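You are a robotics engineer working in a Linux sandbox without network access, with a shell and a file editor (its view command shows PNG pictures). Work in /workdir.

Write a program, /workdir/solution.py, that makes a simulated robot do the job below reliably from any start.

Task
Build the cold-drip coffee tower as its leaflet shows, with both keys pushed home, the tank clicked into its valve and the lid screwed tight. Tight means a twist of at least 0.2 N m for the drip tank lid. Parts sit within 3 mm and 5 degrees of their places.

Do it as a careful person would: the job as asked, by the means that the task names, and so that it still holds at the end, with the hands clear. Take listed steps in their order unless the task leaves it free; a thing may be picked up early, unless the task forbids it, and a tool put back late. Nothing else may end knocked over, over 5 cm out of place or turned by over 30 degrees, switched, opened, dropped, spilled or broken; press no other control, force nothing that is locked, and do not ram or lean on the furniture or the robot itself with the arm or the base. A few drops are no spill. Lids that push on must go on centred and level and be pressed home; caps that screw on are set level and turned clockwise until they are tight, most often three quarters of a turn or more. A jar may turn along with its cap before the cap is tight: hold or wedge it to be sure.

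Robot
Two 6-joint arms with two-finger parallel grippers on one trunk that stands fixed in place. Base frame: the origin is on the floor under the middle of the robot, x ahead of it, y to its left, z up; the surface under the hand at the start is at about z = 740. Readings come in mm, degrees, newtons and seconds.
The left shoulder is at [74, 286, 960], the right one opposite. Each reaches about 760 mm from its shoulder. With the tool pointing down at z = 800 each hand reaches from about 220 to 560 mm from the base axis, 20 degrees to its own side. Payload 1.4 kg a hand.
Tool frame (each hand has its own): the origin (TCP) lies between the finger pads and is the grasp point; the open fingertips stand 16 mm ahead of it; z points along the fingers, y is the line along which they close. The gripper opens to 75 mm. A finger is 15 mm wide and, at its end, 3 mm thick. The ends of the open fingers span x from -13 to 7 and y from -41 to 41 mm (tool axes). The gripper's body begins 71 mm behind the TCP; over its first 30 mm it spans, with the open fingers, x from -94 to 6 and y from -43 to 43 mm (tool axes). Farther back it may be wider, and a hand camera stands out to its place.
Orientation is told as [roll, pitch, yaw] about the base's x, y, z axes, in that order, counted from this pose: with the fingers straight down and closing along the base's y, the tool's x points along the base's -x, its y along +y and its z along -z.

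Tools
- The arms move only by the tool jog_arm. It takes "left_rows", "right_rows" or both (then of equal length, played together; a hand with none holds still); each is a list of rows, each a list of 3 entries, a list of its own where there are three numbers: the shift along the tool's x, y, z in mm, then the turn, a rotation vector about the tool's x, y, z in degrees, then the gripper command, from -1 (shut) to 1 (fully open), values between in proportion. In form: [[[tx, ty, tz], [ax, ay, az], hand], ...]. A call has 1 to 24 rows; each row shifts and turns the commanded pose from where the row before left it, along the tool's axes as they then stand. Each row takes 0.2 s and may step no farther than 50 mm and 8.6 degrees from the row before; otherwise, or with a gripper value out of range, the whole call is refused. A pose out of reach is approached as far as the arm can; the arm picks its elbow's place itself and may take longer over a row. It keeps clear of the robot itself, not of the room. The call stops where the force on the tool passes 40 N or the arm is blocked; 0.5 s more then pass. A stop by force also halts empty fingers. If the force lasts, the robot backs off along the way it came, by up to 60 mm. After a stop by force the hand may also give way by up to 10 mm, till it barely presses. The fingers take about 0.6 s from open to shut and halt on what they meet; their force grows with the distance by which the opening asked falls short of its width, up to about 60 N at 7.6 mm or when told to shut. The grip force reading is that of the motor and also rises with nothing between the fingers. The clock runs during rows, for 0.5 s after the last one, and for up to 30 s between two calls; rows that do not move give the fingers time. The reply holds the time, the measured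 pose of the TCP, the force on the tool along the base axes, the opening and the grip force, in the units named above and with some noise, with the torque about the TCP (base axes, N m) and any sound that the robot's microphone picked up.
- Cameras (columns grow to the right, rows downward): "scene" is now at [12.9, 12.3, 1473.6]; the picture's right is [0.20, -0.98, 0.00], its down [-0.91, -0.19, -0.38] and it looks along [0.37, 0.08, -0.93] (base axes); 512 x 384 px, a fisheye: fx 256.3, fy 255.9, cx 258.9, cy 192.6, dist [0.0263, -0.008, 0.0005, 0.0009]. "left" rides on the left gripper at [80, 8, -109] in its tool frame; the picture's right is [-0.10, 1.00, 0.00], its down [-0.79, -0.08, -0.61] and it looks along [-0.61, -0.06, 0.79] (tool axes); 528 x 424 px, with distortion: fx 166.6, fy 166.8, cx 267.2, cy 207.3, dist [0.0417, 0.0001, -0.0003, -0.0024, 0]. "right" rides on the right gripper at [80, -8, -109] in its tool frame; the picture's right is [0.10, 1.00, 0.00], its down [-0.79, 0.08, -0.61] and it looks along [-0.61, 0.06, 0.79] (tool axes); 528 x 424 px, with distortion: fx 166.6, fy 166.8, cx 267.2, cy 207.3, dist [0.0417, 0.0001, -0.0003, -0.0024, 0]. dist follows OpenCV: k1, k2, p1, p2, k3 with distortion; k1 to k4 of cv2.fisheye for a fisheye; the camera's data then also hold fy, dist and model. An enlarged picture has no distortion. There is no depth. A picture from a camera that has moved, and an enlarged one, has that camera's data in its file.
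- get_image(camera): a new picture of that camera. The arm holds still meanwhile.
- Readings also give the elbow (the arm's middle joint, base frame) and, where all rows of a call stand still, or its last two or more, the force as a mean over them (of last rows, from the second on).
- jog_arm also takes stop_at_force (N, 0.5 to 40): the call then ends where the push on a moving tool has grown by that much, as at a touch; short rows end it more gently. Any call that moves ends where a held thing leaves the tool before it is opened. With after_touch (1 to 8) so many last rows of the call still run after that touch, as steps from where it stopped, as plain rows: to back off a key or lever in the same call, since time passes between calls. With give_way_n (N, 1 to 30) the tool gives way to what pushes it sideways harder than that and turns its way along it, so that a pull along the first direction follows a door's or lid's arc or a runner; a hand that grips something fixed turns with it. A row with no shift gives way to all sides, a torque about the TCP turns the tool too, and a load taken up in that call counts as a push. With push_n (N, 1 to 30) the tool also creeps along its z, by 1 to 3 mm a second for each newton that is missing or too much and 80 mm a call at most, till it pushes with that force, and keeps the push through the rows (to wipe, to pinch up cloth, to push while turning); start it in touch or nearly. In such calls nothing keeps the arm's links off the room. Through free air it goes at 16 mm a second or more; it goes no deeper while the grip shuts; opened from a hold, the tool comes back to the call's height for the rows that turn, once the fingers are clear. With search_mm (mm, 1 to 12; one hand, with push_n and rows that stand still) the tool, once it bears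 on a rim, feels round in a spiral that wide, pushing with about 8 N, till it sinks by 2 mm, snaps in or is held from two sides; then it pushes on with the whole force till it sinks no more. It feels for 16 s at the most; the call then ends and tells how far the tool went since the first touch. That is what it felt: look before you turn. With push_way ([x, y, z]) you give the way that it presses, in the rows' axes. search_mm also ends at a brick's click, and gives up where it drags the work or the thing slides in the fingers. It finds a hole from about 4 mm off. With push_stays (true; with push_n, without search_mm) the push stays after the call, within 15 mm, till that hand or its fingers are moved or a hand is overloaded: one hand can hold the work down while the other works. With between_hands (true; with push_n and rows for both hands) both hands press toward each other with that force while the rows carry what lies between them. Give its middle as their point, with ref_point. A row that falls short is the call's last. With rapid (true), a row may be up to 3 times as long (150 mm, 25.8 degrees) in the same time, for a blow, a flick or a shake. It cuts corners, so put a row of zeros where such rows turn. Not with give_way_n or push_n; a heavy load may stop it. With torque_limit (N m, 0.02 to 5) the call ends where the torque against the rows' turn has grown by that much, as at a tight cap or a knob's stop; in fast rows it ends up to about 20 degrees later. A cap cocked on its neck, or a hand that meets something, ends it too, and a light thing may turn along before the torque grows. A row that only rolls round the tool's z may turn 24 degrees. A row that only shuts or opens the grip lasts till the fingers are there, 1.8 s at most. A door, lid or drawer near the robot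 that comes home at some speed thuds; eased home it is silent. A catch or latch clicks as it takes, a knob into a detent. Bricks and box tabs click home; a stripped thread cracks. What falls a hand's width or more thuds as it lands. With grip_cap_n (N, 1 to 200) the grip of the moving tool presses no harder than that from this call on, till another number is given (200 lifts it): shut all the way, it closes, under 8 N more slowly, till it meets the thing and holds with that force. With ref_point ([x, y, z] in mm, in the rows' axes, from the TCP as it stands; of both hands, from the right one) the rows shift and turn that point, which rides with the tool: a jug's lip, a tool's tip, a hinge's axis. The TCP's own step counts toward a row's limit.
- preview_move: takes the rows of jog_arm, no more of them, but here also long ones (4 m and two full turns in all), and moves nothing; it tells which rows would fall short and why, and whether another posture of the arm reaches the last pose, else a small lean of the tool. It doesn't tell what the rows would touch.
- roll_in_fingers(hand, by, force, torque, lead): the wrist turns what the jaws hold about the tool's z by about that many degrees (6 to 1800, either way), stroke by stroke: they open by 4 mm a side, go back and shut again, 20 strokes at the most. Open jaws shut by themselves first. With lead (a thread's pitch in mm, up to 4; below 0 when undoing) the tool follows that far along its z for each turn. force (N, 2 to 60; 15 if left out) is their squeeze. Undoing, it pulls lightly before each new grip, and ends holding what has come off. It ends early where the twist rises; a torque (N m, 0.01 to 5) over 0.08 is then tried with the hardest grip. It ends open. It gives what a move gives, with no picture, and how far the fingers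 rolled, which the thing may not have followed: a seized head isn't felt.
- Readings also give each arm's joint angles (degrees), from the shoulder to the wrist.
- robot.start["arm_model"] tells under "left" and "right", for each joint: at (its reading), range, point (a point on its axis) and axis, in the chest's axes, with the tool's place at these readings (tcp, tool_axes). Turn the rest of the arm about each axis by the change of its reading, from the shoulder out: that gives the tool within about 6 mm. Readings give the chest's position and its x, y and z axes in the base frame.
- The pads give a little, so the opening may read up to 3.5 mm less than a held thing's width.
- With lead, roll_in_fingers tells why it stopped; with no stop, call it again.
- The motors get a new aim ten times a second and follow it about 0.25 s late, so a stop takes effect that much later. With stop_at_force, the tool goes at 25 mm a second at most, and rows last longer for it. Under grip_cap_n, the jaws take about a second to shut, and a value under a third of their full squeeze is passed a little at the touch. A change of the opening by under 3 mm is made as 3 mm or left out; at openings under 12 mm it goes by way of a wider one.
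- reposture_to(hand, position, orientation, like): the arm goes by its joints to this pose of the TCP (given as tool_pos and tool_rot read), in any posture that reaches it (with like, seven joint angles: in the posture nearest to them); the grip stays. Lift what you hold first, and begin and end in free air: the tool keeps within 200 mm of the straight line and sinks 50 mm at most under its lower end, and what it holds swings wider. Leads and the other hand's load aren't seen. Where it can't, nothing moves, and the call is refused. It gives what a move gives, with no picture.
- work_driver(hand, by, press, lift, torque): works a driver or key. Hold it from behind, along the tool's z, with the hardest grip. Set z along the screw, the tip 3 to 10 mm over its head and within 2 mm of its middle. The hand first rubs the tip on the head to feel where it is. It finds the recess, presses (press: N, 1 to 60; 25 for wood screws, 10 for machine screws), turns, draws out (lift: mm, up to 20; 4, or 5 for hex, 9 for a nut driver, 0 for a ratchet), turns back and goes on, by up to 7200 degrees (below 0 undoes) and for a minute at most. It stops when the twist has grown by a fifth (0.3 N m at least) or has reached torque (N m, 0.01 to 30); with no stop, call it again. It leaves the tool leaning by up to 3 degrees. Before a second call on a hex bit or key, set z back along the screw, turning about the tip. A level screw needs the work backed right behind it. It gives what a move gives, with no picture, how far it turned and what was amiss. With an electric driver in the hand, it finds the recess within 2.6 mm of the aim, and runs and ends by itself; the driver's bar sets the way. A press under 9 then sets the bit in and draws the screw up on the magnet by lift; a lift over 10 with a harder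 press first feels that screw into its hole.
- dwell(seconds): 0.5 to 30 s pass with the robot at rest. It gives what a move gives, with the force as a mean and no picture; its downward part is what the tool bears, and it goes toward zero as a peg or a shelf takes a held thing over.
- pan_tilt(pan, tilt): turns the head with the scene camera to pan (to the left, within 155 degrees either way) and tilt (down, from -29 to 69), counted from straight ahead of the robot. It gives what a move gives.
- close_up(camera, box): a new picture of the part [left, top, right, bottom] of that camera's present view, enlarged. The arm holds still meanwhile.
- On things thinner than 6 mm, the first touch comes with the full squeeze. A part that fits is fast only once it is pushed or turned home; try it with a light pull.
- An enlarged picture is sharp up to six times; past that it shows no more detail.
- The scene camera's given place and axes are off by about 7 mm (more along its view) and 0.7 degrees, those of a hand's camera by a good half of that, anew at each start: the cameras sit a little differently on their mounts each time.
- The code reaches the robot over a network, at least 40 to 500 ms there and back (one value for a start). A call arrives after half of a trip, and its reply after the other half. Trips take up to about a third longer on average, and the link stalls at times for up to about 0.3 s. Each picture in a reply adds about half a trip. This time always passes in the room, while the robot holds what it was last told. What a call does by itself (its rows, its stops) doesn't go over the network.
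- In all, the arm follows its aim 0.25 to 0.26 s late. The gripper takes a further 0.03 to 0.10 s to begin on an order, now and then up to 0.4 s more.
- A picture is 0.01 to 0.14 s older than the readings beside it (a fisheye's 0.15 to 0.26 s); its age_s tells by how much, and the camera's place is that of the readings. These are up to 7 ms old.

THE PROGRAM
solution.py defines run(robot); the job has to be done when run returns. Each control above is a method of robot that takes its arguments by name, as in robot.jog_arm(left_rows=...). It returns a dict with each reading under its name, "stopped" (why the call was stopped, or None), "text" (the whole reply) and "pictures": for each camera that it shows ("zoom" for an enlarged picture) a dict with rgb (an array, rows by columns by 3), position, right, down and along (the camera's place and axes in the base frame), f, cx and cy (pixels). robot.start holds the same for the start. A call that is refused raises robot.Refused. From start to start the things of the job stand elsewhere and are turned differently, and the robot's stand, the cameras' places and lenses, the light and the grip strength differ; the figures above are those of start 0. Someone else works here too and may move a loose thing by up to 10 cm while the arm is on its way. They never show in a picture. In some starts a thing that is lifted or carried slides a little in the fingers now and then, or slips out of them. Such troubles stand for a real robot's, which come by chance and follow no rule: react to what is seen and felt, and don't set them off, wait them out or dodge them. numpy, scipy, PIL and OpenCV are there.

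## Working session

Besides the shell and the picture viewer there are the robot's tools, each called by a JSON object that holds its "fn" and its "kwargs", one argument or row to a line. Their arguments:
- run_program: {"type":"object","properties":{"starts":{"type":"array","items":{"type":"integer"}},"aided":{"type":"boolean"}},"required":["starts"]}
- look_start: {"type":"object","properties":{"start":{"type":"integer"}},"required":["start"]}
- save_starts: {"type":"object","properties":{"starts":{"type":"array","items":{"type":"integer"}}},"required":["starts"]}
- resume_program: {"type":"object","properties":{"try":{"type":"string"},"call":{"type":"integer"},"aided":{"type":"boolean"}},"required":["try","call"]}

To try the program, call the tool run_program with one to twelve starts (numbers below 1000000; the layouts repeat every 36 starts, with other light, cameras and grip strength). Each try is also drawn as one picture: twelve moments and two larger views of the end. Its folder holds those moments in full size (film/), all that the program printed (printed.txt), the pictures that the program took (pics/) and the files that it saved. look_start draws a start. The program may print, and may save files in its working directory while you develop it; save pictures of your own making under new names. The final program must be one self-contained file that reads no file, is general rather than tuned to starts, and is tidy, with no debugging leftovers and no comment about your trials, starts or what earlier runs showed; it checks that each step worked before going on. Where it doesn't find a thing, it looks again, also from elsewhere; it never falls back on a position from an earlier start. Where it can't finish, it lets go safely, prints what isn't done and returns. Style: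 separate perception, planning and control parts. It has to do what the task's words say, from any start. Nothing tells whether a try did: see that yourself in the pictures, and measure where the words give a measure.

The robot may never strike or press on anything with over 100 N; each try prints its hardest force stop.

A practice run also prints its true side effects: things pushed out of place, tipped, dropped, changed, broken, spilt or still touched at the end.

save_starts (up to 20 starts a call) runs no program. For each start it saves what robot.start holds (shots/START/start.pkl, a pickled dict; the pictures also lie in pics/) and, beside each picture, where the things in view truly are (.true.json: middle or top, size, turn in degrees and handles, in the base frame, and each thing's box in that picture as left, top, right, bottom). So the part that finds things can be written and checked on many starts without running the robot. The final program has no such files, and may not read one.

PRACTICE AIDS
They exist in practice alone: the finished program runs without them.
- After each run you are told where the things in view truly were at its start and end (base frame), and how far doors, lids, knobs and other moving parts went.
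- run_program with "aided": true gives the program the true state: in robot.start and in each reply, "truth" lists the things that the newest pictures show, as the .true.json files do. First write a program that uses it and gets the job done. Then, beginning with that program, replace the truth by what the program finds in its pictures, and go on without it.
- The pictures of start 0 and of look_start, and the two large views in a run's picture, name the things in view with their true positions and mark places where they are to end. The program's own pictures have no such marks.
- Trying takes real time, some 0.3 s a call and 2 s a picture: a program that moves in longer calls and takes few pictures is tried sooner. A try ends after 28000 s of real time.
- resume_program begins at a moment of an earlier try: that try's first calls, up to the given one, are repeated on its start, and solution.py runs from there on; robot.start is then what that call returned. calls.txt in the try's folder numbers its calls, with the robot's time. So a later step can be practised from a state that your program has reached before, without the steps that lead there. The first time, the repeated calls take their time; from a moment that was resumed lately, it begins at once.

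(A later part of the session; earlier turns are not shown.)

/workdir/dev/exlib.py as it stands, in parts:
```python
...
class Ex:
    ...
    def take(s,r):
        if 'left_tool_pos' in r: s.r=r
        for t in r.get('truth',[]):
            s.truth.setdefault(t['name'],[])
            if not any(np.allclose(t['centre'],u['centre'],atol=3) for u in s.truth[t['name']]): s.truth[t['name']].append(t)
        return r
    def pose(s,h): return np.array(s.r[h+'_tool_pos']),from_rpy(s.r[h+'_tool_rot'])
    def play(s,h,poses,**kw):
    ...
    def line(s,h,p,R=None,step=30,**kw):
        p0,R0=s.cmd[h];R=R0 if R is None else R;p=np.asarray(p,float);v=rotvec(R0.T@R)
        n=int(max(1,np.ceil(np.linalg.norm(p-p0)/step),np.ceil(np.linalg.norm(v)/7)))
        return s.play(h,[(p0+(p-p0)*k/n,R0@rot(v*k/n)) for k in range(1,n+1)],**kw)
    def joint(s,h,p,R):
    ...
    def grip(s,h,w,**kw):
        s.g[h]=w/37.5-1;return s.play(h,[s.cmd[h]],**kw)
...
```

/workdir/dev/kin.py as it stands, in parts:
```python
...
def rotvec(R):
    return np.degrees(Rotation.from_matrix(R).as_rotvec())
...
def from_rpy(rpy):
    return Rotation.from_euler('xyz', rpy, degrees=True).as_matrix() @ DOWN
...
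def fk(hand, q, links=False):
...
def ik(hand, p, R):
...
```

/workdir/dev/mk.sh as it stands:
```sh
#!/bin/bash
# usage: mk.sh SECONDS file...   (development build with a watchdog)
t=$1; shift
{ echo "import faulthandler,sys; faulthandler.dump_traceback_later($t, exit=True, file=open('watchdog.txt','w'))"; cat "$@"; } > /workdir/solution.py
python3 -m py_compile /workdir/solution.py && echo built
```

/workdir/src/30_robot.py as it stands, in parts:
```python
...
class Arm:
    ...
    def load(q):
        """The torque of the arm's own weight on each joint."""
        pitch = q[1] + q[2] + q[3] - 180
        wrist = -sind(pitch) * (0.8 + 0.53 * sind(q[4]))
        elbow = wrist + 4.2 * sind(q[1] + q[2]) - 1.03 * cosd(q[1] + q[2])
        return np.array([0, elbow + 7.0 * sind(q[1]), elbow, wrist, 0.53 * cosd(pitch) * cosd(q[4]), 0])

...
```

```bash
cd /workdir; cat dev/dv.py dev/truth.py dev/tfind.py dev/cal1.py dev/cal4.py dev/exlib.py; ls runs runs/010_start0 runs/014_start1 | head -100
```

```text
# development helpers
import glob,pickle,sys,time,json,os
from PIL import Image, ImageDraw
def src(*names):
    return ''.join(open(f).read() for f in sorted(glob.glob('/workdir/src/*.py')) if not names or os.path.basename(f)[:2] in names)
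def load(n): return pickle.load(open(glob.glob(f'/workdir/runs/{n}*/log.pkl')[0],'rb'))
def campose(p):
    import numpy as np
    R=np.c_[p['right'],p['down'],p['along']];u,_,v=np.linalg.svd(R);return p['position'],u@v
def draw(fit,view,s=1.5,flip=False):
    import numpy as np, cv2
    im=cv2.resize(view.rgb,None,fx=s,fy=s,interpolation=cv2.INTER_CUBIC)
    fit.collect()
    for v,b,P,T,K in fit.sets:
        if v is not view: continue
        px,n,_=fit.linearise(v,b,P,T);o,c=v.edge_offsets(px,n,K,2)
        for q,oo,cc in zip(px,o,c):
            cv2.circle(im,tuple(int(x) for x in np.round(((q+0.5)*s-0.5)*16)),16,(0,255,0) if abs(oo)<1.3 and cc>0.4 else (255,0,0),-1,cv2.LINE_AA,4)
    return im[::-1,::-1] if flip else im
def sheet(ims,cols,out='/tmp/m.png'):
    w=max(i.shape[1] for i in ims);h=max(i.shape[0] for i in ims)
    M=Image.new('RGB',(w*cols,h*((len(ims)+cols-1)//cols)))
    for k,i in enumerate(ims): M.paste(Image.fromarray(i),(k%cols*w,k//cols*h))
    M.save(out)
import re,json,glob,pickle
NAMES={'coffee tower base':'base','coffee carafe':'carafe','carafe funnel':'funnel','stepped upright':'upright','wide shelf':'wide shelf','grounds chamber':'chamber','mesh filter':'filter','drip spreader':'spreader','narrow shelf':'narrow shelf','tusk key':'key','drip valve':'valve','drip tank':'tank','drip tank lid':'lid'}
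def truth_of(L):
    T=[]
    for l in L:
        for t in l.get('truth') or []:
            if t['name'] in NAMES and not any(u['name']==t['name'] and abs(u['centre'][0]-t['centre'][0])+abs(u['centre'][1]-t['centre'][1])<5 for u in T): T.append(t)
    return T
def surveys():
    for f in sorted(glob.glob('/workdir/runs/01[04]_start*/log.pkl')):
        L=pickle.load(open(f,'rb'));yield int(re.findall(r'start(\d+)',f)[0]),[l for l in L if l['tag']=='survey'],truth_of(L[:9])
import sys;sys.path.insert(0,'/workdir/dev')
from dv import *
from truth import *
exec(src('00','10','20','30','40','45'))
np.set_printoptions(precision=1,suppress=True,linewidth=200)
ims=[]
ORDER=['base','upright','upright','wide shelf','narrow shelf','spreader','valve','lid','funnel','filter','tank','carafe','chamber','key','key']
for st,L,T in surveys():
    if len(sys.argv)>1 and str(st) not in sys.argv[1:]: continue
    m=TableMap([View(l['pic'],Frame(Pose(*campose(l['pic'])))) for l in L]);taken=np.zeros_like(m.covered);t0=time.time();out=[];im=m.rgb.copy();im[m.foreign|~m.table]//=2;bl=[];off=None
    for k in ORDER:
        t=time.time();w,p=m.find(k,RESTS[k][:1],taken,bl)
        if p is None: out.append(f'{k}:NONE');continue
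        b=Frame(p,shape=SHAPES[k]);taken|=m.silhouette(b);bl.append(b);c=p(SHAPES[k].middle)
        e=min((c-u['centre'] for u in T if NAMES[u['name']]==k),key=norm,default=np.full(3,999.))
        if off is None: off=e
        out.append(f'{k[:4]}:{w:.2f}'+(f'!!{e-off}' if norm((e-off)[:2])>12 else ''))
        for q in m.project(p(SHAPES[k].edges(p.local(m.eye))[0])): cv2.circle(im,tuple(np.int32(q)),1,(0,255,0),-1)
    print(st,'%.0fs'%(time.time()-t0),off,' '.join(out),flush=True);ims.append(cv2.resize(im,None,fx=.36,fy=.36,interpolation=cv2.INTER_AREA))
sheet(ims,3)
import sys;sys.path.insert(0,'/workdir/dev')
from dv import *
exec(src('00','10','20','40'))
exec(open('/workdir/dev/kin.py').read().replace('def unit','def _u').replace('def wrap','def _w'))
np.set_printoptions(precision=2,suppress=True,linewidth=200)
TR={0:(423,50,-102),7:(426,100,-96),9:(430,75,-90)}
out={}
for st in (0,7,9):
    L=pickle.load(open(f'/workdir/runs/010_start{st}/log.pkl','rb'))
    x,y,a=TR[st];base=Frame(Pose([x,y,740],rz(a)),shape=SHAPES['base'])
    ims=[];res=[]
    for l in L:
        if l['raw'] or l['tag'] not in('cal','small'): continue
        h=l['cam'];T=Pose(l['r'][h+'_tool_pos'],from_rpy(l['r'][h+'_tool_rot']))
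        C=Pose(*campose(l['pic']))
        w=Frame(T);cam=Frame(T.inv()@C,w);v=View(l['pic'],cam)
        best=None
        for k in range(2):
            f=Fit([v],[base],{w:spread(8,8,8,3,3,3)}).search(2500+k*1500).search().refine((8,6,4,3,2,2))
            s=f.support.get(base,0)
            if best is None or s>best[0]: best=(s,w.pose,f.seen.get(base,0),f.covariance.copy())
            if s>0.85: break
            f.undo()
        w.pose=best[1]
        res.append(dict(h=h,tag=l['tag'],T=T,W=w.pose,s=best[0],n=best[2],cov=best[3],q=np.delete(l['r'][h+'_joint angles'],2),r=l['r'],C=cam.pose))
        print(st,h,l['tag'],round(best[0],2),best[2],T.step_to(w.pose),res[-1]['q'])
        if l['tag']=='cal': ims.append(draw(f,v,0.45))
    out[st]=[{k:((v.p,v.R) if isinstance(v,Pose) else v) for k,v in r.items()} for r in res]
    sheet(ims,9,f'/tmp/cal{st}.png')
pickle.dump(out,open('/tmp/cal.pkl','wb'))
import sys;sys.path.insert(0,'/workdir/dev')
from dv import *
exec(src('00','10','20','30','40'))
np.set_printoptions(precision=2,suppress=True,linewidth=200)
D=pickle.load(open('/tmp/cal.pkl','rb'))
def calib(st,h,n=99,show=False,idx=None):
    a=Arm(h);rs=[r for r in D[st] if r['h']==h];data=[]
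    for r in rs:
        a.note(Pose(*r['T']),75);S=np.diag([8,8,8,3,3,3.]);C=S@r['cov']@S+np.diag([.3,.3,.3,.04,.04,.04])**2
        if r['s']>.8: data.append((a.q,a.lag,Pose(*r['W']),C,r['tag']))
    use=[d for d in data if d[4]=='cal'][:n] if n<99 else data
    P0=np.diag(a.DOUBT**2)
    for it in range(4):
        H=[];e=[];Rs=[]
        for q,lag,W,C,_ in use:
            a.q,a.lag=q,lag;J=a.slopes();J[:,24:]=np.eye(6);H.append(J);e.append((a.place(q,lag)@a.mount.pose).step_to(W)+J@(a.errors-a.USUAL));Rs.append(C)
        import scipy.linalg as sl
        H=np.vstack(H);K=P0@H.T@np.linalg.inv(H@P0@H.T+sl.block_diag(*Rs));a.learn(a.USUAL+K@np.concatenate(e),P0-K@H@P0)
    E=np.array([(a.place(q,lag)@a.mount.pose).step_to(W) for q,lag,W,C,_ in data])
    if show: print(st,h,n,'rms',np.sqrt((E**2).mean(0)),'mount',a.errors[24:],np.sqrt(np.diag(a.covariance))[24:]); 
    if show and n==99: print('    ',a.errors[:24])
    return a
if __name__=='__main__':
    for st in D:
        for h in('left','right'):
            for n in (4,8,99): calib(st,h,n,True)
import time, pickle, cv2
np.set_printoptions(precision=2,suppress=True,linewidth=200)
CAMP={'left':np.array([80,8,-109.]),'right':np.array([80,-8,-109.])}
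def project_raw(pic,P):
    d=np.asarray(P,float)-pic['position']
    x,y,z=d@pic['right'],d@pic['down'],d@pic['along']
    k=pic['dist']
    if pic['model']=='fisheye':
        r=np.hypot(x,y);th=np.arctan2(r,z);s=th*(1+k[0]*th**2+k[1]*th**4+k[2]*th**6+k[3]*th**8)/np.maximum(r,1e-9)
        a,b=x*s,y*s
    else:
        x,y=x/z,y/z;r2=x*x+y*y;s=1+k[0]*r2+k[1]*r2*r2+k[4]*r2**3
        a=x*s+2*k[2]*x*y+k[3]*(r2+2*x*x);b=y*s+k[2]*(r2+2*y*y)+2*k[3]*x*y
    return np.stack([pic['f']*a+pic['cx'],pic['fy']*b+pic['cy']],-1)
class Ex:
    def __init__(s,robot):
        s.robot=robot;s.r=robot.start;s.cmd={h:s.pose(h) for h in SIDE};s.g={h:1.0 for h in SIDE};s.log=[]
        s.truth={}
        s.take(robot.start)
    def take(s,r):
        if 'left_tool_pos' in r: s.r=r
        for t in r.get('truth',[]):
            s.truth.setdefault(t['name'],[])
            if not any(np.allclose(t['centre'],u['centre'],atol=3) for u in s.truth[t['name']]): s.truth[t['name']].append(t)
        return r
    def pose(s,h): return np.array(s.r[h+'_tool_pos']),from_rpy(s.r[h+'_tool_rot'])
    def play(s,h,poses,**kw):
        rows=[];p0,R0=s.cmd[h]
        for p,R in poses:
            rows.append([list(map(float,R0.T@(p-p0))),list(map(float,rotvec(R0.T@R))),float(s.g[h])]);p0,R0=p,R
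        for i in range(0,len(rows),24):
            r=s.take(s.robot.jog_arm(**{h+'_rows':rows[i:i+24]},**kw))
            if r['stopped'] or 'out of reach' in r['text']:
                print('STOP',r['stopped'],[x for x in r['text'].split('\n') if 'reach' in x]);s.cmd[h]=s.pose(h);return r
        s.cmd[h]=(p0,R0);return r
    def line(s,h,p,R=None,step=30,**kw):
        p0,R0=s.cmd[h];R=R0 if R is None else R;p=np.asarray(p,float);v=rotvec(R0.T@R)
        n=int(max(1,np.ceil(np.linalg.norm(p-p0)/step),np.ceil(np.linalg.norm(v)/7)))
        return s.play(h,[(p0+(p-p0)*k/n,R0@rot(v*k/n)) for k in range(1,n+1)],**kw)
    def joint(s,h,p,R):
        q0=ik(h,*s.cmd[h]);q1=ik(h,p,R)
        assert margin(h,p,R)>0,(p,q1)
        n=1
        while True:
            ps=[fk(h,q0+(q1-q0)*k/n) for k in range(n+1)]
            if all(np.linalg.norm(a[0]-b[0])<40 and np.linalg.norm(rotvec(a[1].T@b[1]))<8 for a,b in zip(ps,ps[1:])): break
            n+=1
        return s.play(h,ps[1:])
    def grip(s,h,w,**kw):
        s.g[h]=w/37.5-1;return s.play(h,[s.cmd[h]],**kw)
    def shot(s,cam,tag=''):
        r=s.take(s.robot.get_image(camera=cam));p=r['pictures'][cam];s.last=getattr(s,'last',{});s.last[cam]=p
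        s.log.append(dict(cam=cam,tag=tag,pic=p,raw=True,r={k:v for k,v in s.r.items() if k!='pictures'},truth=r.get('truth')));return p
    def zoom(s,cam,P,rad,tag=''):
        p=s.last[cam];P=np.asarray(P,float)
        uv=project_raw(p,P+rad*np.array([p['right'],-p['right'],p['down'],-p['down']]))
        c=uv.mean(0);w=max(np.ptp(uv,axis=0).max()/2,20);H,W=p['rgb'].shape[:2]
        box=[max(0,c[0]-w),max(0,c[1]-w),min(W,c[0]+w),min(H,c[1]+w)]
        r=s.take(s.robot.close_up(camera=cam,box=[int(b) for b in box]));z=r['pictures']['zoom']
        s.log.append(dict(cam=cam,tag=tag,pic=z,raw=False,box=[int(b) for b in box],r={k:v for k,v in s.r.items() if k!='pictures'},truth=r.get('truth')));return z
    def save(s): pickle.dump(s.log,open('log.pkl','wb'))
def view_pose(h,T,dist,az,el,off=20):
    """camera looks toward azimuth az, el degrees below horizontal; target off degrees from the axis toward tool z"""
    d=rz(az)@ry(el)@[1,0,0]
    R=rz(az)@ry(-(90-el)+37.6-off)@DOWN
    return np.asarray(T,float)-dist*d-R@CAMP[h],R
runs:
002_start0
003_start0
004_start0
005_start0
006_start0
007_start0
008_start0
010_start0
010_start7
010_start9
013_start0
014_start1
014_start11
014_start13
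014_start16
014_start2
014_start3
014_start5
014_start8

runs/010_start0:
calls.txt
film
film.png
log.pkl
pics
printed.txt
solution.py

runs/014_start1:
calls.txt
film
film.png
log.pkl
pics
printed.txt
solution.py
watchdog.txt
```

View /workdir/start0/pics/000_scene.png

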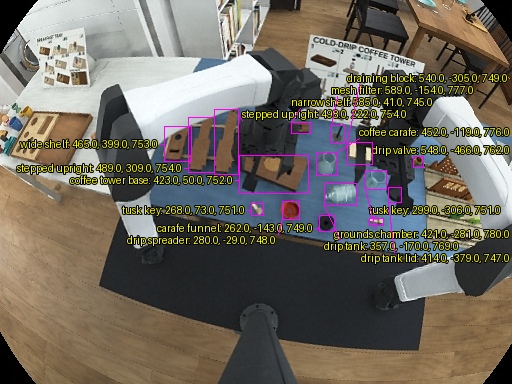

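```bash
cd /workdir; cat dev/ex6.py dev/ex5.py; ls runs/010_start0/film runs/010_start0/pics | head -40; head -30 runs/014_start1/calls.txt; cat runs/014_start1/printed.txt | head -40; ls shots/0 shots/0/pics; python3 -c "
import json;d=json.load(open('shots/0/pics/000_scene.true.json'));
for t in (d if isinstance(d,list) else d['things']): print(t)"
```

```text
PL0,RL0=np.array([450,-20,890.]),from_rpy([0,-90,-45])
def probes():
    rng=np.random.default_rng(1);out=[]
    for i in range(1500):
        R=from_rpy([0,rng.uniform(-100,5),rng.uniform(-40,130)])@rz(rng.uniform(-100,100))
        if i%4==0: R=from_rpy([0,rng.uniform(-20,0),rng.uniform(-60,140)])
        d=unit(R[:,2]+rng.normal(0,.25,3));end=PL0+RL0@[rng.uniform(-20,10),rng.uniform(-20,20),rng.uniform(-30,10)]
        ps=[end-d*k*5 for k in range(23,-1,-1)]
        if d@RL0[:,2]>0.2 or min(margin('right',p,R) for p in (ps[0],ps[12],ps[-1]))<3: continue
        out.append((R,d,ps))
        if len(out)==70: break
    return out
def run(robot):
    e=Ex(robot);out=[]
    e.joint('right',[250,-450,980],from_rpy([0,0,-30]))
    e.joint('left',PL0+[0,0,60],RL0);e.line('left',PL0);e.grip('left',58);e.grip('right',58)
    PL,RL=e.pose('left')
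    e.joint('right',[420,-250,980],from_rpy([0,-30,30]))
    p0,R0=e.cmd['right']
    for n,(R,d,ps) in enumerate(probes()):
        rows=[[list(map(float,R0.T@(ps[0]-p0))),list(map(float,rotvec(R0.T@R))),e.g['right']]]+[[list(map(float,R.T@d*5)),[0,0,0],e.g['right']]]*23
        r=robot.preview_move(right_rows=rows)
        if n<4: print(r['text'],flush=True)
        out.append(dict(L=(PL,RL),R=R,ps=ps,text=r['text']))
        pickle.dump(out,open('log.pkl','wb'))
def run(robot):
    e=Ex(robot);T=lambda n,i=0:e.truth[n][i]
    rng=np.random.default_rng(1)
    park={'left':([170,560,980],from_rpy([0,0,60])),'right':([170,-560,980],from_rpy([0,0,-60]))}
    for h in SIDE: e.joint(h,*park[h])
    e.take(robot.pan_tilt(pan=0,tilt=60)); e.shot('scene')
    for x in (330,570):
        for y in (380,130,-120,-370): e.zoom('scene',[x,y,750],165,'survey')
    c=np.array(T('coffee tower base')['centre']);c[2]=764
    e.zoom('scene',c,125,'base')
    for h in SIDE:
        e.joint(h,[330,SIDE[h]*300,950],from_rpy([0,0,0]))
        e.shot(h,'fing');e.zoom(h,e.pose(h)[0]+[15,0,30],70,'fing')
        n=0
        while n<26:
            R=from_rpy([0,rng.uniform(-85,5),rng.uniform(-100,100)-SIDE[h]*35])@rz(rng.uniform(-25,25))
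            p=c+[rng.uniform(-130,130),rng.uniform(-150,150)+SIDE[h]*60,rng.uniform(110,330)]
            if margin(h,p,R)<5: continue
            q=ik(h,p,R)
            if q[1]<-10 or q[2]>140: continue
            cp=p+R@CAMP[h];d=R.T@unit(c-cp)
            if cp[2]<860 or d[2]<0.75 or d[0]<-0.42 or d[0]>-0.02 or abs(d[1])>.5: continue
            e.joint(h,p,R);e.shot(h,'cal');e.zoom(h,c,135,'cal');n+=1
            if n%6==0:
                for dv in ([0,4,0],[0,-4,0],[4,0,0],[-4,0,0]):
                    e.line(h,e.cmd[h][0]+dv);e.zoom(h,c,135,'small')
        e.joint(h,[330,SIDE[h]*300,950],from_rpy([0,0,0]));e.joint(h,*park[h])
    e.zoom('scene',c,125,'base')
    e.save()
runs/010_start0/film:
00_0s.png
01_14s.png
02_26s.png
03_44s.png
04_64s.png
05_84s.png
06_94s.png
07_116s.png
08_139s.png
09_165s.png
10_184s.png
11_216s.png

runs/010_start0/pics:
000_left.json
000_left.png
000_right.json
000_right.png
000_scene.json
000_scene.png
005_scene.json
005_scene.png
006_zoom.json
006_zoom.png
007_zoom.json
007_zoom.png
008_zoom.json
008_zoom.png
009_zoom.json
009_zoom.png
010_zoom.json
010_zoom.png
011_zoom.json
011_zoom.png
012_zoom.json
012_zoom.png
013_zoom.json
013_zoom.png
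014_zoom.json
1 3.3 s jog_arm
2 5.7 s jog_arm
3 7.3 s pan_tilt
4 7.6 s get_image
5 8.0 s close_up
6 8.4 s close_up
7 8.8 s close_up
8 9.3 s close_up
9 9.7 s close_up
10 10.2 s close_up
11 10.6 s close_up
12 11.0 s close_up
shots/0:
pics
start.pkl

shots/0/pics:
000_left.json
000_left.png
000_left.true.json
000_right.json
000_right.png
000_right.true.json
000_scene.json
000_scene.png
000_scene.true.json
{'name': 'coffee tower base', 'centre': [423.0, 50.0, 752.0], 'size': [200.0, 120.0, 24.0], 'yaw': -102.0, 'tilt': 0, 'foot_top_z': [740.0, 764.0], 'box': [239, 155, 308, 193]}
{'name': 'stepped upright', 'centre': [498.0, 222.0, 754.0], 'size': [56.0, 12.0, 276.0], 'yaw': -84.0, 'tilt': 90, 'foot_top_z': [748.0, 760.0], 'box': [214, 109, 238, 174]}
{'name': 'tusk key', 'centre': [268.0, 73.0, 751.0], 'size': [42.0, 16.0, 22.0], 'yaw': -132.0, 'tilt': 0, 'foot_top_z': [740.0, 762.0], 'box': [251, 203, 263, 215]}
{'name': 'stepped upright', 'centre': [489.0, 309.0, 754.0], 'size': [56.0, 12.0, 276.0], 'yaw': -84.0, 'tilt': 90, 'foot_top_z': [748.0, 760.0], 'box': [188, 117, 214, 172]}
{'name': 'tusk key', 'centre': [299.0, -306.0, 751.0], 'size': [42.0, 16.0, 22.0], 'yaw': -90.0, 'tilt': 0, 'foot_top_z': [740.0, 762.0], 'box': [369, 218, 383, 225]}
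{'name': 'wide shelf', 'centre': [465.0, 399.0, 753.0], 'size': [180.0, 58.0, 10.0], 'yaw': 6.0, 'tilt': 0, 'foot_top_z': [748.0, 758.0], 'box': [164, 126, 191, 161]}
{'name': 'narrow shelf', 'centre': [585.0, 41.0, 745.0], 'size': [180.0, 44.0, 10.0], 'yaw': 103.0, 'tilt': 0, 'foot_top_z': [740.0, 750.0], 'box': [291, 122, 310, 133]}
{'name': 'coffee carafe', 'centre': [452.0, -119.0, 776.0], 'size': [58.0, 58.0, 72.0], 'yaw': -176.0, 'tilt': 0, 'foot_top_z': [740.0, 812.0], 'box': [316, 152, 337, 175]}
{'name': 'carafe funnel', 'centre': [262.0, -143.0, 749.0], 'size': [48.0, 48.0, 19.0], 'yaw': -26.0, 'tilt': 0, 'foot_top_z': [740.0, 759.0], 'box': [319, 215, 334, 231]}
{'name': 'grounds chamber', 'centre': [421.0, -281.0, 780.0], 'size': [52.0, 52.0, 80.0], 'yaw': 135.0, 'tilt': 0, 'foot_top_z': [740.0, 820.0], 'box': [365, 170, 386, 189]}
{'name': 'mesh filter', 'centre': [589.0, -154.0, 777.0], 'size': [44.0, 44.0, 74.0], 'yaw': -10.0, 'tilt': 0, 'foot_top_z': [740.0, 814.0], 'box': [331, 125, 344, 143]}
{'name': 'drip spreader', 'centre': [280.0, -29.0, 748.0], 'size': [56.0, 56.0, 17.0], 'yaw': 138.0, 'tilt': 0, 'foot_top_z': [740.0, 757.0], 'box': [282, 201, 299, 219]}
{'name': 'drip valve', 'centre': [548.0, -466.0, 762.0], 'size': [32.0, 32.0, 44.0], 'yaw': 79.0, 'tilt': 0, 'foot_top_z': [740.0, 784.0], 'box': [413, 156, 423, 167]}
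{'name': 'drip tank', 'centre': [357.0, -170.0, 769.0], 'size': [58.0, 58.0, 96.0], 'yaw': 179.0, 'tilt': 90, 'foot_top_z': [740.0, 798.0], 'box': [324, 183, 356, 205]}
{'name': 'drip tank lid', 'centre': [414.0, -379.0, 747.0], 'size': [60.0, 60.0, 14.0], 'yaw': -89.0, 'tilt': 0, 'foot_top_z': [740.0, 754.0], 'box': [388, 187, 401, 202]}
{'name': 'draining block', 'centre': [540.0, -305.0, 749.0], 'size': [210.0, 60.0, 19.0], 'yaw': -90.0, 'tilt': 0, 'foot_top_z': [740.0, 759.0], 'box': [347, 142, 372, 164]}
```

```bash
cd /workdir; ls runs/002_start0/pics runs/003_start0/pics | head -60; timeout 300 python3 dev/tfind.py 0 5 11 13 8 16
```

```text
runs/002_start0/pics:
000_left.json
000_left.png
000_right.json
000_right.png
000_scene.json
000_scene.png
002_scene.json
002_scene.png
003_zoom.json
003_zoom.png
004_zoom.json
004_zoom.png
005_zoom.json
005_zoom.png
006_zoom.json
006_zoom.png

runs/003_start0/pics:
000_left.json
000_left.png
000_right.json
000_right.png
000_scene.json
000_scene.png
0 7s [-12.5  -1.2 -10.2] base:0.96 upri:0.90 upri:0.73 wide:0.91 narr:0.98 spre:0.67 valv:0.78 lid:0.83 funn:0.77 filt:0.74 tank:0.80 cara:0.76 cham:0.65 key:0.87 key:0.71
11 8s [-5.9 -8.9 -0.5] base:0.96 upri:0.87 upri:0.71 wide:0.83 narr:0.94 spre:0.75 valv:0.83 lid:0.72 funn:0.72 filt:0.84 tank:0.72 cara:0.75 cham:0.77 key:0.84 key:0.82
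13 12s [-7.5 10.1 -4. ] base:0.84 upri:0.86 upri:0.69 wide:0.86 narr:0.93 spre:0.69 valv:0.77 lid:0.75 funn:0.74 filt:0.54 tank:0.72 cara:0.67 cham:0.56 key:0.86 key:0.75
16 12s [1.  3.4 5.3] base:0.94 upri:0.91 upri:0.86 wide:0.92 narr:0.97 spre:0.80 valv:0.83 lid:0.74 funn:0.75 filt:0.74 tank:0.74 cara:0.66 cham:0.60 key:0.81 key:0.81
5 6s [ 0.3 -3.1 -6.8] base:0.96 upri:0.85 upri:0.69 wide:0.83 narr:0.97 spre:0.73 valv:0.71 lid:0.75 funn:0.72 filt:0.83 tank:0.79 cara:0.68 cham:0.65 key:0.80 key:0.65
8 12s [  1.1 -14.8   3.7] base:0.96 upri:0.90 upri:0.87 wide:0.92 narr:0.95 spre:0.72 valv:0.84 lid:0.75 funn:0.78 filt:0.92 tank:0.77!![ 10.3  -9.1 -15.1] cara:0.72 cham:0.68 key:0.91 key:0.83
```

View /tmp/m.png

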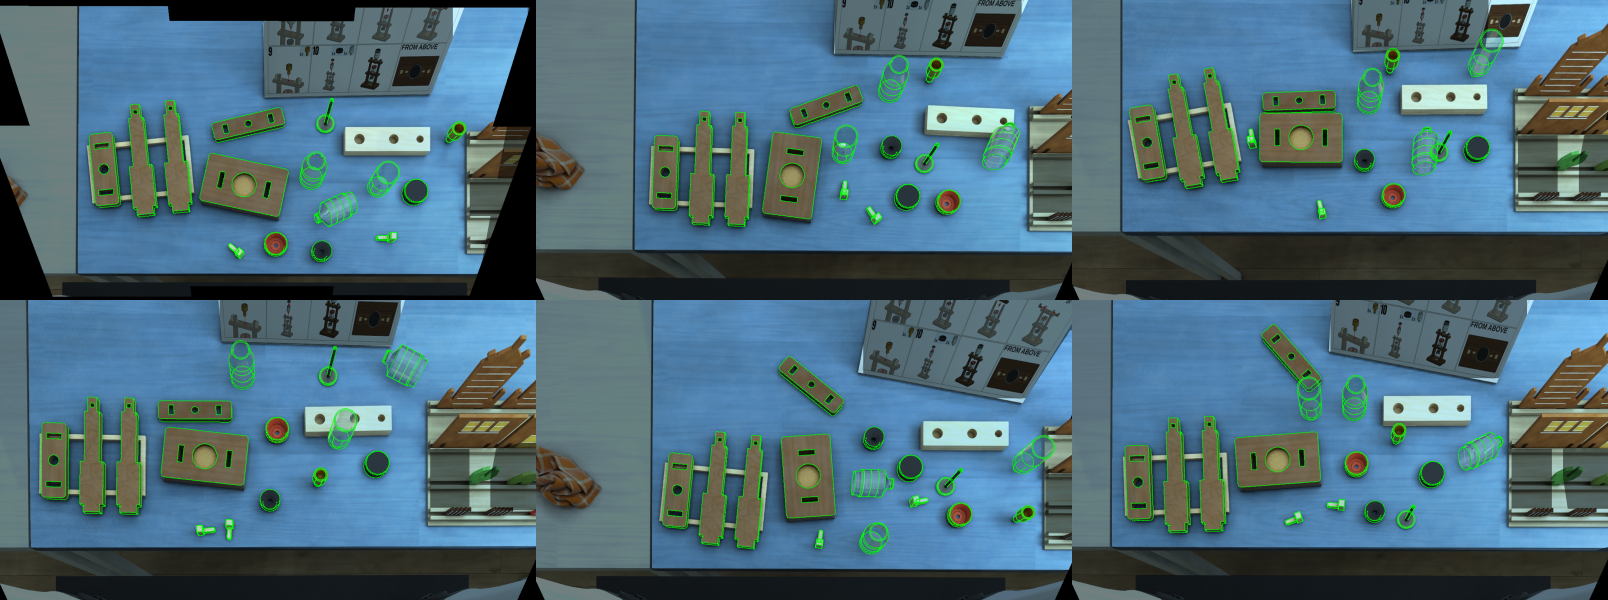

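View /workdir/runs/002_start0/pics/003_zoom.png

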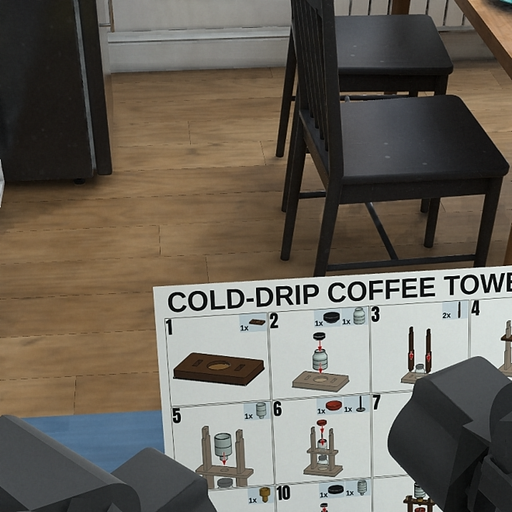

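```bash
cd /workdir; cat > dev/ex8.py <<'EOF'
def run(robot):
    e=Ex(robot);rng=np.random.default_rng(0)
    e.joint('right',[170,-560,980],from_rpy([0,0,-60]))
    h='left'
    def err(p,R):
        a,B=e.pose(h);return np.r_[a-p,rotvec(B@R.T)]
    def qerr(p,R): return ik(h,*e.pose(h))-ik(h,p,R)
    for p,R in (([400,100,930],from_rpy([0,-40,-30])),([430,50,950],from_rpy([0,-88,-80]))):
        p=np.array(p,float);e.joint(h,p,R);print('arrive',err(p,R),qerr(p,R))
        for k in range(4):
            e.take(robot.dwell(seconds=1));print(' dwell',err(p,R),qerr(p,R),e.r[h+'_wrist_force'])
        for k in range(3):
            t=p+rng.uniform(-4,4,3);e.line(h,t,R);print('step',err(t,R),qerr(t,R))
            for j in range(4):
                q=ik(h,*e.cmd[h])-0.8*qerr(t,R);e.play(h,[fk(h,q)]*2);print('   corr',err(t,R),qerr(t,R),'cmd',q-ik(h,t,R))
        for amp in (0.4,0.8):
          for k in range(3):
            t=p+rng.uniform(-4,4,3);q=ik(h,t,R)
            e.play(h,[fk(h,q+amp*a*np.array([.5,.5,.5,1.5,1.5,1.5])) for a in (0,1,-.9,.8,-.7,.6,-.5,.4,-.3,.2,-.1,0,0)]);print('dither',amp,err(t,R),qerr(t,R))
        e.line(h,p+[0,0,20],R);e.line(h,p+[0,0,20],R)
        for k in range(6):
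            t=p+[0,0,20-4*(k+1)];e.line(h,t,R,step=1);print('down',err(t,R),qerr(t,R),e.r[h+'_wrist_force'])
    c=np.array(e.truth['coffee tower base'][0]['centre']);R=from_rpy([0,-20,-30]);p=np.array([c[0],c[1]+85,800.])
    e.joint(h,p+[0,0,60],R);e.grip(h,0);e.line(h,p,R,step=10)
    for k in range(14):
        t=p-[0,0,3*(k+1)];r=e.line(h,t,R,step=1.5);print('press',t[2],e.pose(h)[0],err(t,R),e.r[h+'_wrist_force'],e.r[h+'_torque'])
        if r['stopped']: break
    e.line(h,p,R)
    r=e.line(h,p-[0,0,40],R,step=2,stop_at_force=6);print('touch',e.pose(h)[0],r['text'])
    e.line(h,p,R);print('back',err(p,R))
    e.line(h,p-[0,0,15],R);r=e.play(h,[e.cmd[h]]*8,push_n=6,push_way=list(map(float,R.T@[0,0,-1])));print('push',e.pose(h)[0],r['text'])
    e.cmd[h]=e.pose(h);e.line(h,p,R);e.take(robot.dwell(seconds=1));print('back',err(p,R))
    e.line(h,p-[0,0,15],R);r=e.play(h,[e.cmd[h]]*8,push_n=8,search_mm=3,push_way=list(map(float,R.T@[0,0,-1])));print('search',e.pose(h)[0],r['text'])
    e.cmd[h]=e.pose(h);e.line(h,p,R);e.take(robot.dwell(seconds=1));print('back',err(p,R))
EOF
dev/mk.sh 600 dev/kin.py dev/exlib.py dev/ex8.py
```

```text
built
```

{"fn": "run_program", "kwargs": {
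  "starts": [0],
  "aided": true
}}

```text
start 0: the program ran to its end; ended at 164 s after 97 calls; force stops 0; side effects: none; picture: runs/015_start0/film.png
truly, at the start (base frame, mm): coffee tower base middle [423.0, 50.0, 752.0], turned -102.0 degrees; stepped upright middle [498.0, 222.0, 754.0], turned -84.0 degrees; tusk key middle [268.0, 73.0, 751.0], turned -132.0 degrees; stepped upright middle [489.0, 309.0, 754.0], turned -84.0 degrees; tusk key middle [299.0, -306.0, 751.0], turned -90.0 degrees; wide shelf middle [465.0, 399.0, 753.0], turned 6.0 degrees; narrow shelf middle [585.0, 41.0, 745.0], turned 103.0 degrees; coffee carafe middle [452.0, -119.0, 776.0], turned -176.0 degrees; carafe funnel middle [262.0, -143.0, 749.0], turned -26.0 degrees; grounds chamber middle [421.0, -281.0, 780.0], turned 135.0 degrees; mesh filter middle [589.0, -154.0, 777.0], turned -10.0 degrees; drip spreader middle [280.0, -29.0, 748.0], turned 138.0 degrees; drip valve middle [548.0, -466.0, 762.0], turned 79.0 degrees; drip tank middle [357.0, -170.0, 769.0], turned 179.0 degrees; drip tank lid middle [414.0, -379.0, 747.0], turned -89.0 degrees; draining block middle [540.0, -305.0, 749.0], turned -90.0 degrees
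truly, at the end (base frame, mm): coffee tower base middle [423.0, 50.0, 752.0], turned -102.0 degrees; stepped upright middle [498.0, 222.0, 754.0], turned -84.0 degrees; tusk key middle [268.0, 73.0, 751.0], turned -132.0 degrees; stepped upright middle [489.0, 309.0, 754.0], turned -84.0 degrees; tusk key middle [299.0, -306.0, 751.0], turned -90.0 degrees; wide shelf middle [465.0, 399.0, 753.0], turned 6.0 degrees; narrow shelf middle [585.0, 41.0, 745.0], turned 103.0 degrees; coffee carafe middle [452.0, -119.0, 776.0], turned -176.0 degrees; carafe funnel middle [262.0, -143.0, 749.0], turned -26.0 degrees; grounds chamber middle [421.0, -281.0, 780.0], turned 135.0 degrees; mesh filter middle [589.0, -154.0, 777.0], turned -10.0 degrees; drip spreader middle [280.0, -29.0, 748.0], turned 138.0 degrees; drip valve middle [548.0, -466.0, 762.0], turned 79.0 degrees; drip tank middle [357.0, -170.0, 769.0], turned 179.0 degrees; drip tank lid middle [414.0, -379.0, 747.0], turned -89.0 degrees; batten rest middle [472.0, 313.0, 744.0], turned -84.0 degrees
rce: [-0.7, 0.2, -0.6]
right_torque: [0.0, 0.03, 0.0]
right_opening: 74.9
right_grasp_force: 0.0
right_joint angles: [-66.1, 11.4, 0.0, 91.5, 77.0, 90.2, -5.9]
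right_elbow: [89.1, -365.9, 1218.9]
left joints allow a turn about the tool's z of: [110.0, -130.0]
chest position: [0.2, -0.1, 959.9]
chest axes: [[1.0, 0.0, 0.0], [0.0, 1.0, 0.0], [0.0, 0.0, 1.0]]
head pan, tilt: [11.7, 67.8]
stopped in row 12 (left hand): the force on the tool changed by as much as was asked; the commanded pose now lies on the row's line, as far along as the tool got
back [-2.7   1.5  -4.7   0.27  0.65 -0.13]
push [422.  134.1 783.6] t: 141.2
left_tool_pos: [422.0, 134.1, 783.6]
left_tool_rot: [0.0, -20.1, -30.3]
left_wrist_force: [-1.2, 0.9, 7.6]
left_mean force: [-0.86, 0.84, 6.4]
left_torque: [0.05, 0.07, 0.0]
left_opening: 0.0
left_grasp_force: 41.9
left_joint angles: [24.4, 32.3, 0.0, 110.4, 17.3, 88.0, -5.5]
left_elbow: [206.9, 233.0, 1182.9]
right_tool_pos: [169.3, -558.8, 982.1]
right_tool_rot: [-0.2, 0.0, -60.2]
right_wrist_force: [-0.9, 0.6, -0.1]
right_mean force: [-0.12, 0.37, -0.3]
right_torque: [0.02, 0.01, -0.01]
right_opening: 74.9
right_grasp_force: 0.1
right_joint angles: [-66.1, 11.4, 0.0, 91.5, 77.0, 90.2, -5.9]
right_elbow: [89.1, -365.9, 1218.9]
left joints allow a turn about the tool's z of: [110.0, -130.0]
chest position: [0.1, -0.1, 959.9]
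chest axes: [[1.0, 0.0, 0.0001], [0.0, 1.0, 0.0], [-0.0001, 0.0, 1.0]]
head pan, tilt: [11.7, 67.8]
back [ -5.5    1.3  -14.7    0.44   1.13   0.03]
search [419.3 136.1 783.5] t: 161.5
left_tool_pos: [419.3, 136.1, 783.5]
left_tool_rot: [-0.4, -20.1, -29.9]
left_wrist_force: [-1.2, 1.2, 9.8]
left_mean force: [-2.83, 1.24, 10.13]
left_torque: [0.04, 0.07, 0.04]
left_opening: 0.0
left_grasp_force: 42.6
left_joint angles: [24.1, 31.8, 0.0, 111.3, 17.0, 87.6, -5.4]
left_elbow: [204.9, 235.0, 1184.0]
right_tool_pos: [169.4, -559.0, 982.2]
right_tool_rot: [-0.2, -0.1, -60.2]
right_wrist_force: [-0.8, 0.4, -0.1]
right_mean force: [-0.08, 0.35, -0.22]
right_torque: [-0.03, -0.02, -0.02]
right_opening: 74.9
right_grasp_force: 0.0
right_joint angles: [-66.1, 11.4, 0.0, 91.5, 77.0, 90.2, -5.9]
right_elbow: [89.1, -365.9, 1218.9]
left joints allow a turn about the tool's z of: [110.0, -130.0]
the left tool went since the first touch: [0.7, -0.2, 0.0]
chest position: [0.0, -0.1, 959.9]
chest axes: [[1.0, 0.0, 0.0002], [0.0, 1.0, 0.0], [-0.0002, 0.0, 1.0]]
head pan, tilt: [11.7, 67.8]
back [ -1.5    0.2  -12.3    0.21  -0.01   0.07]
```

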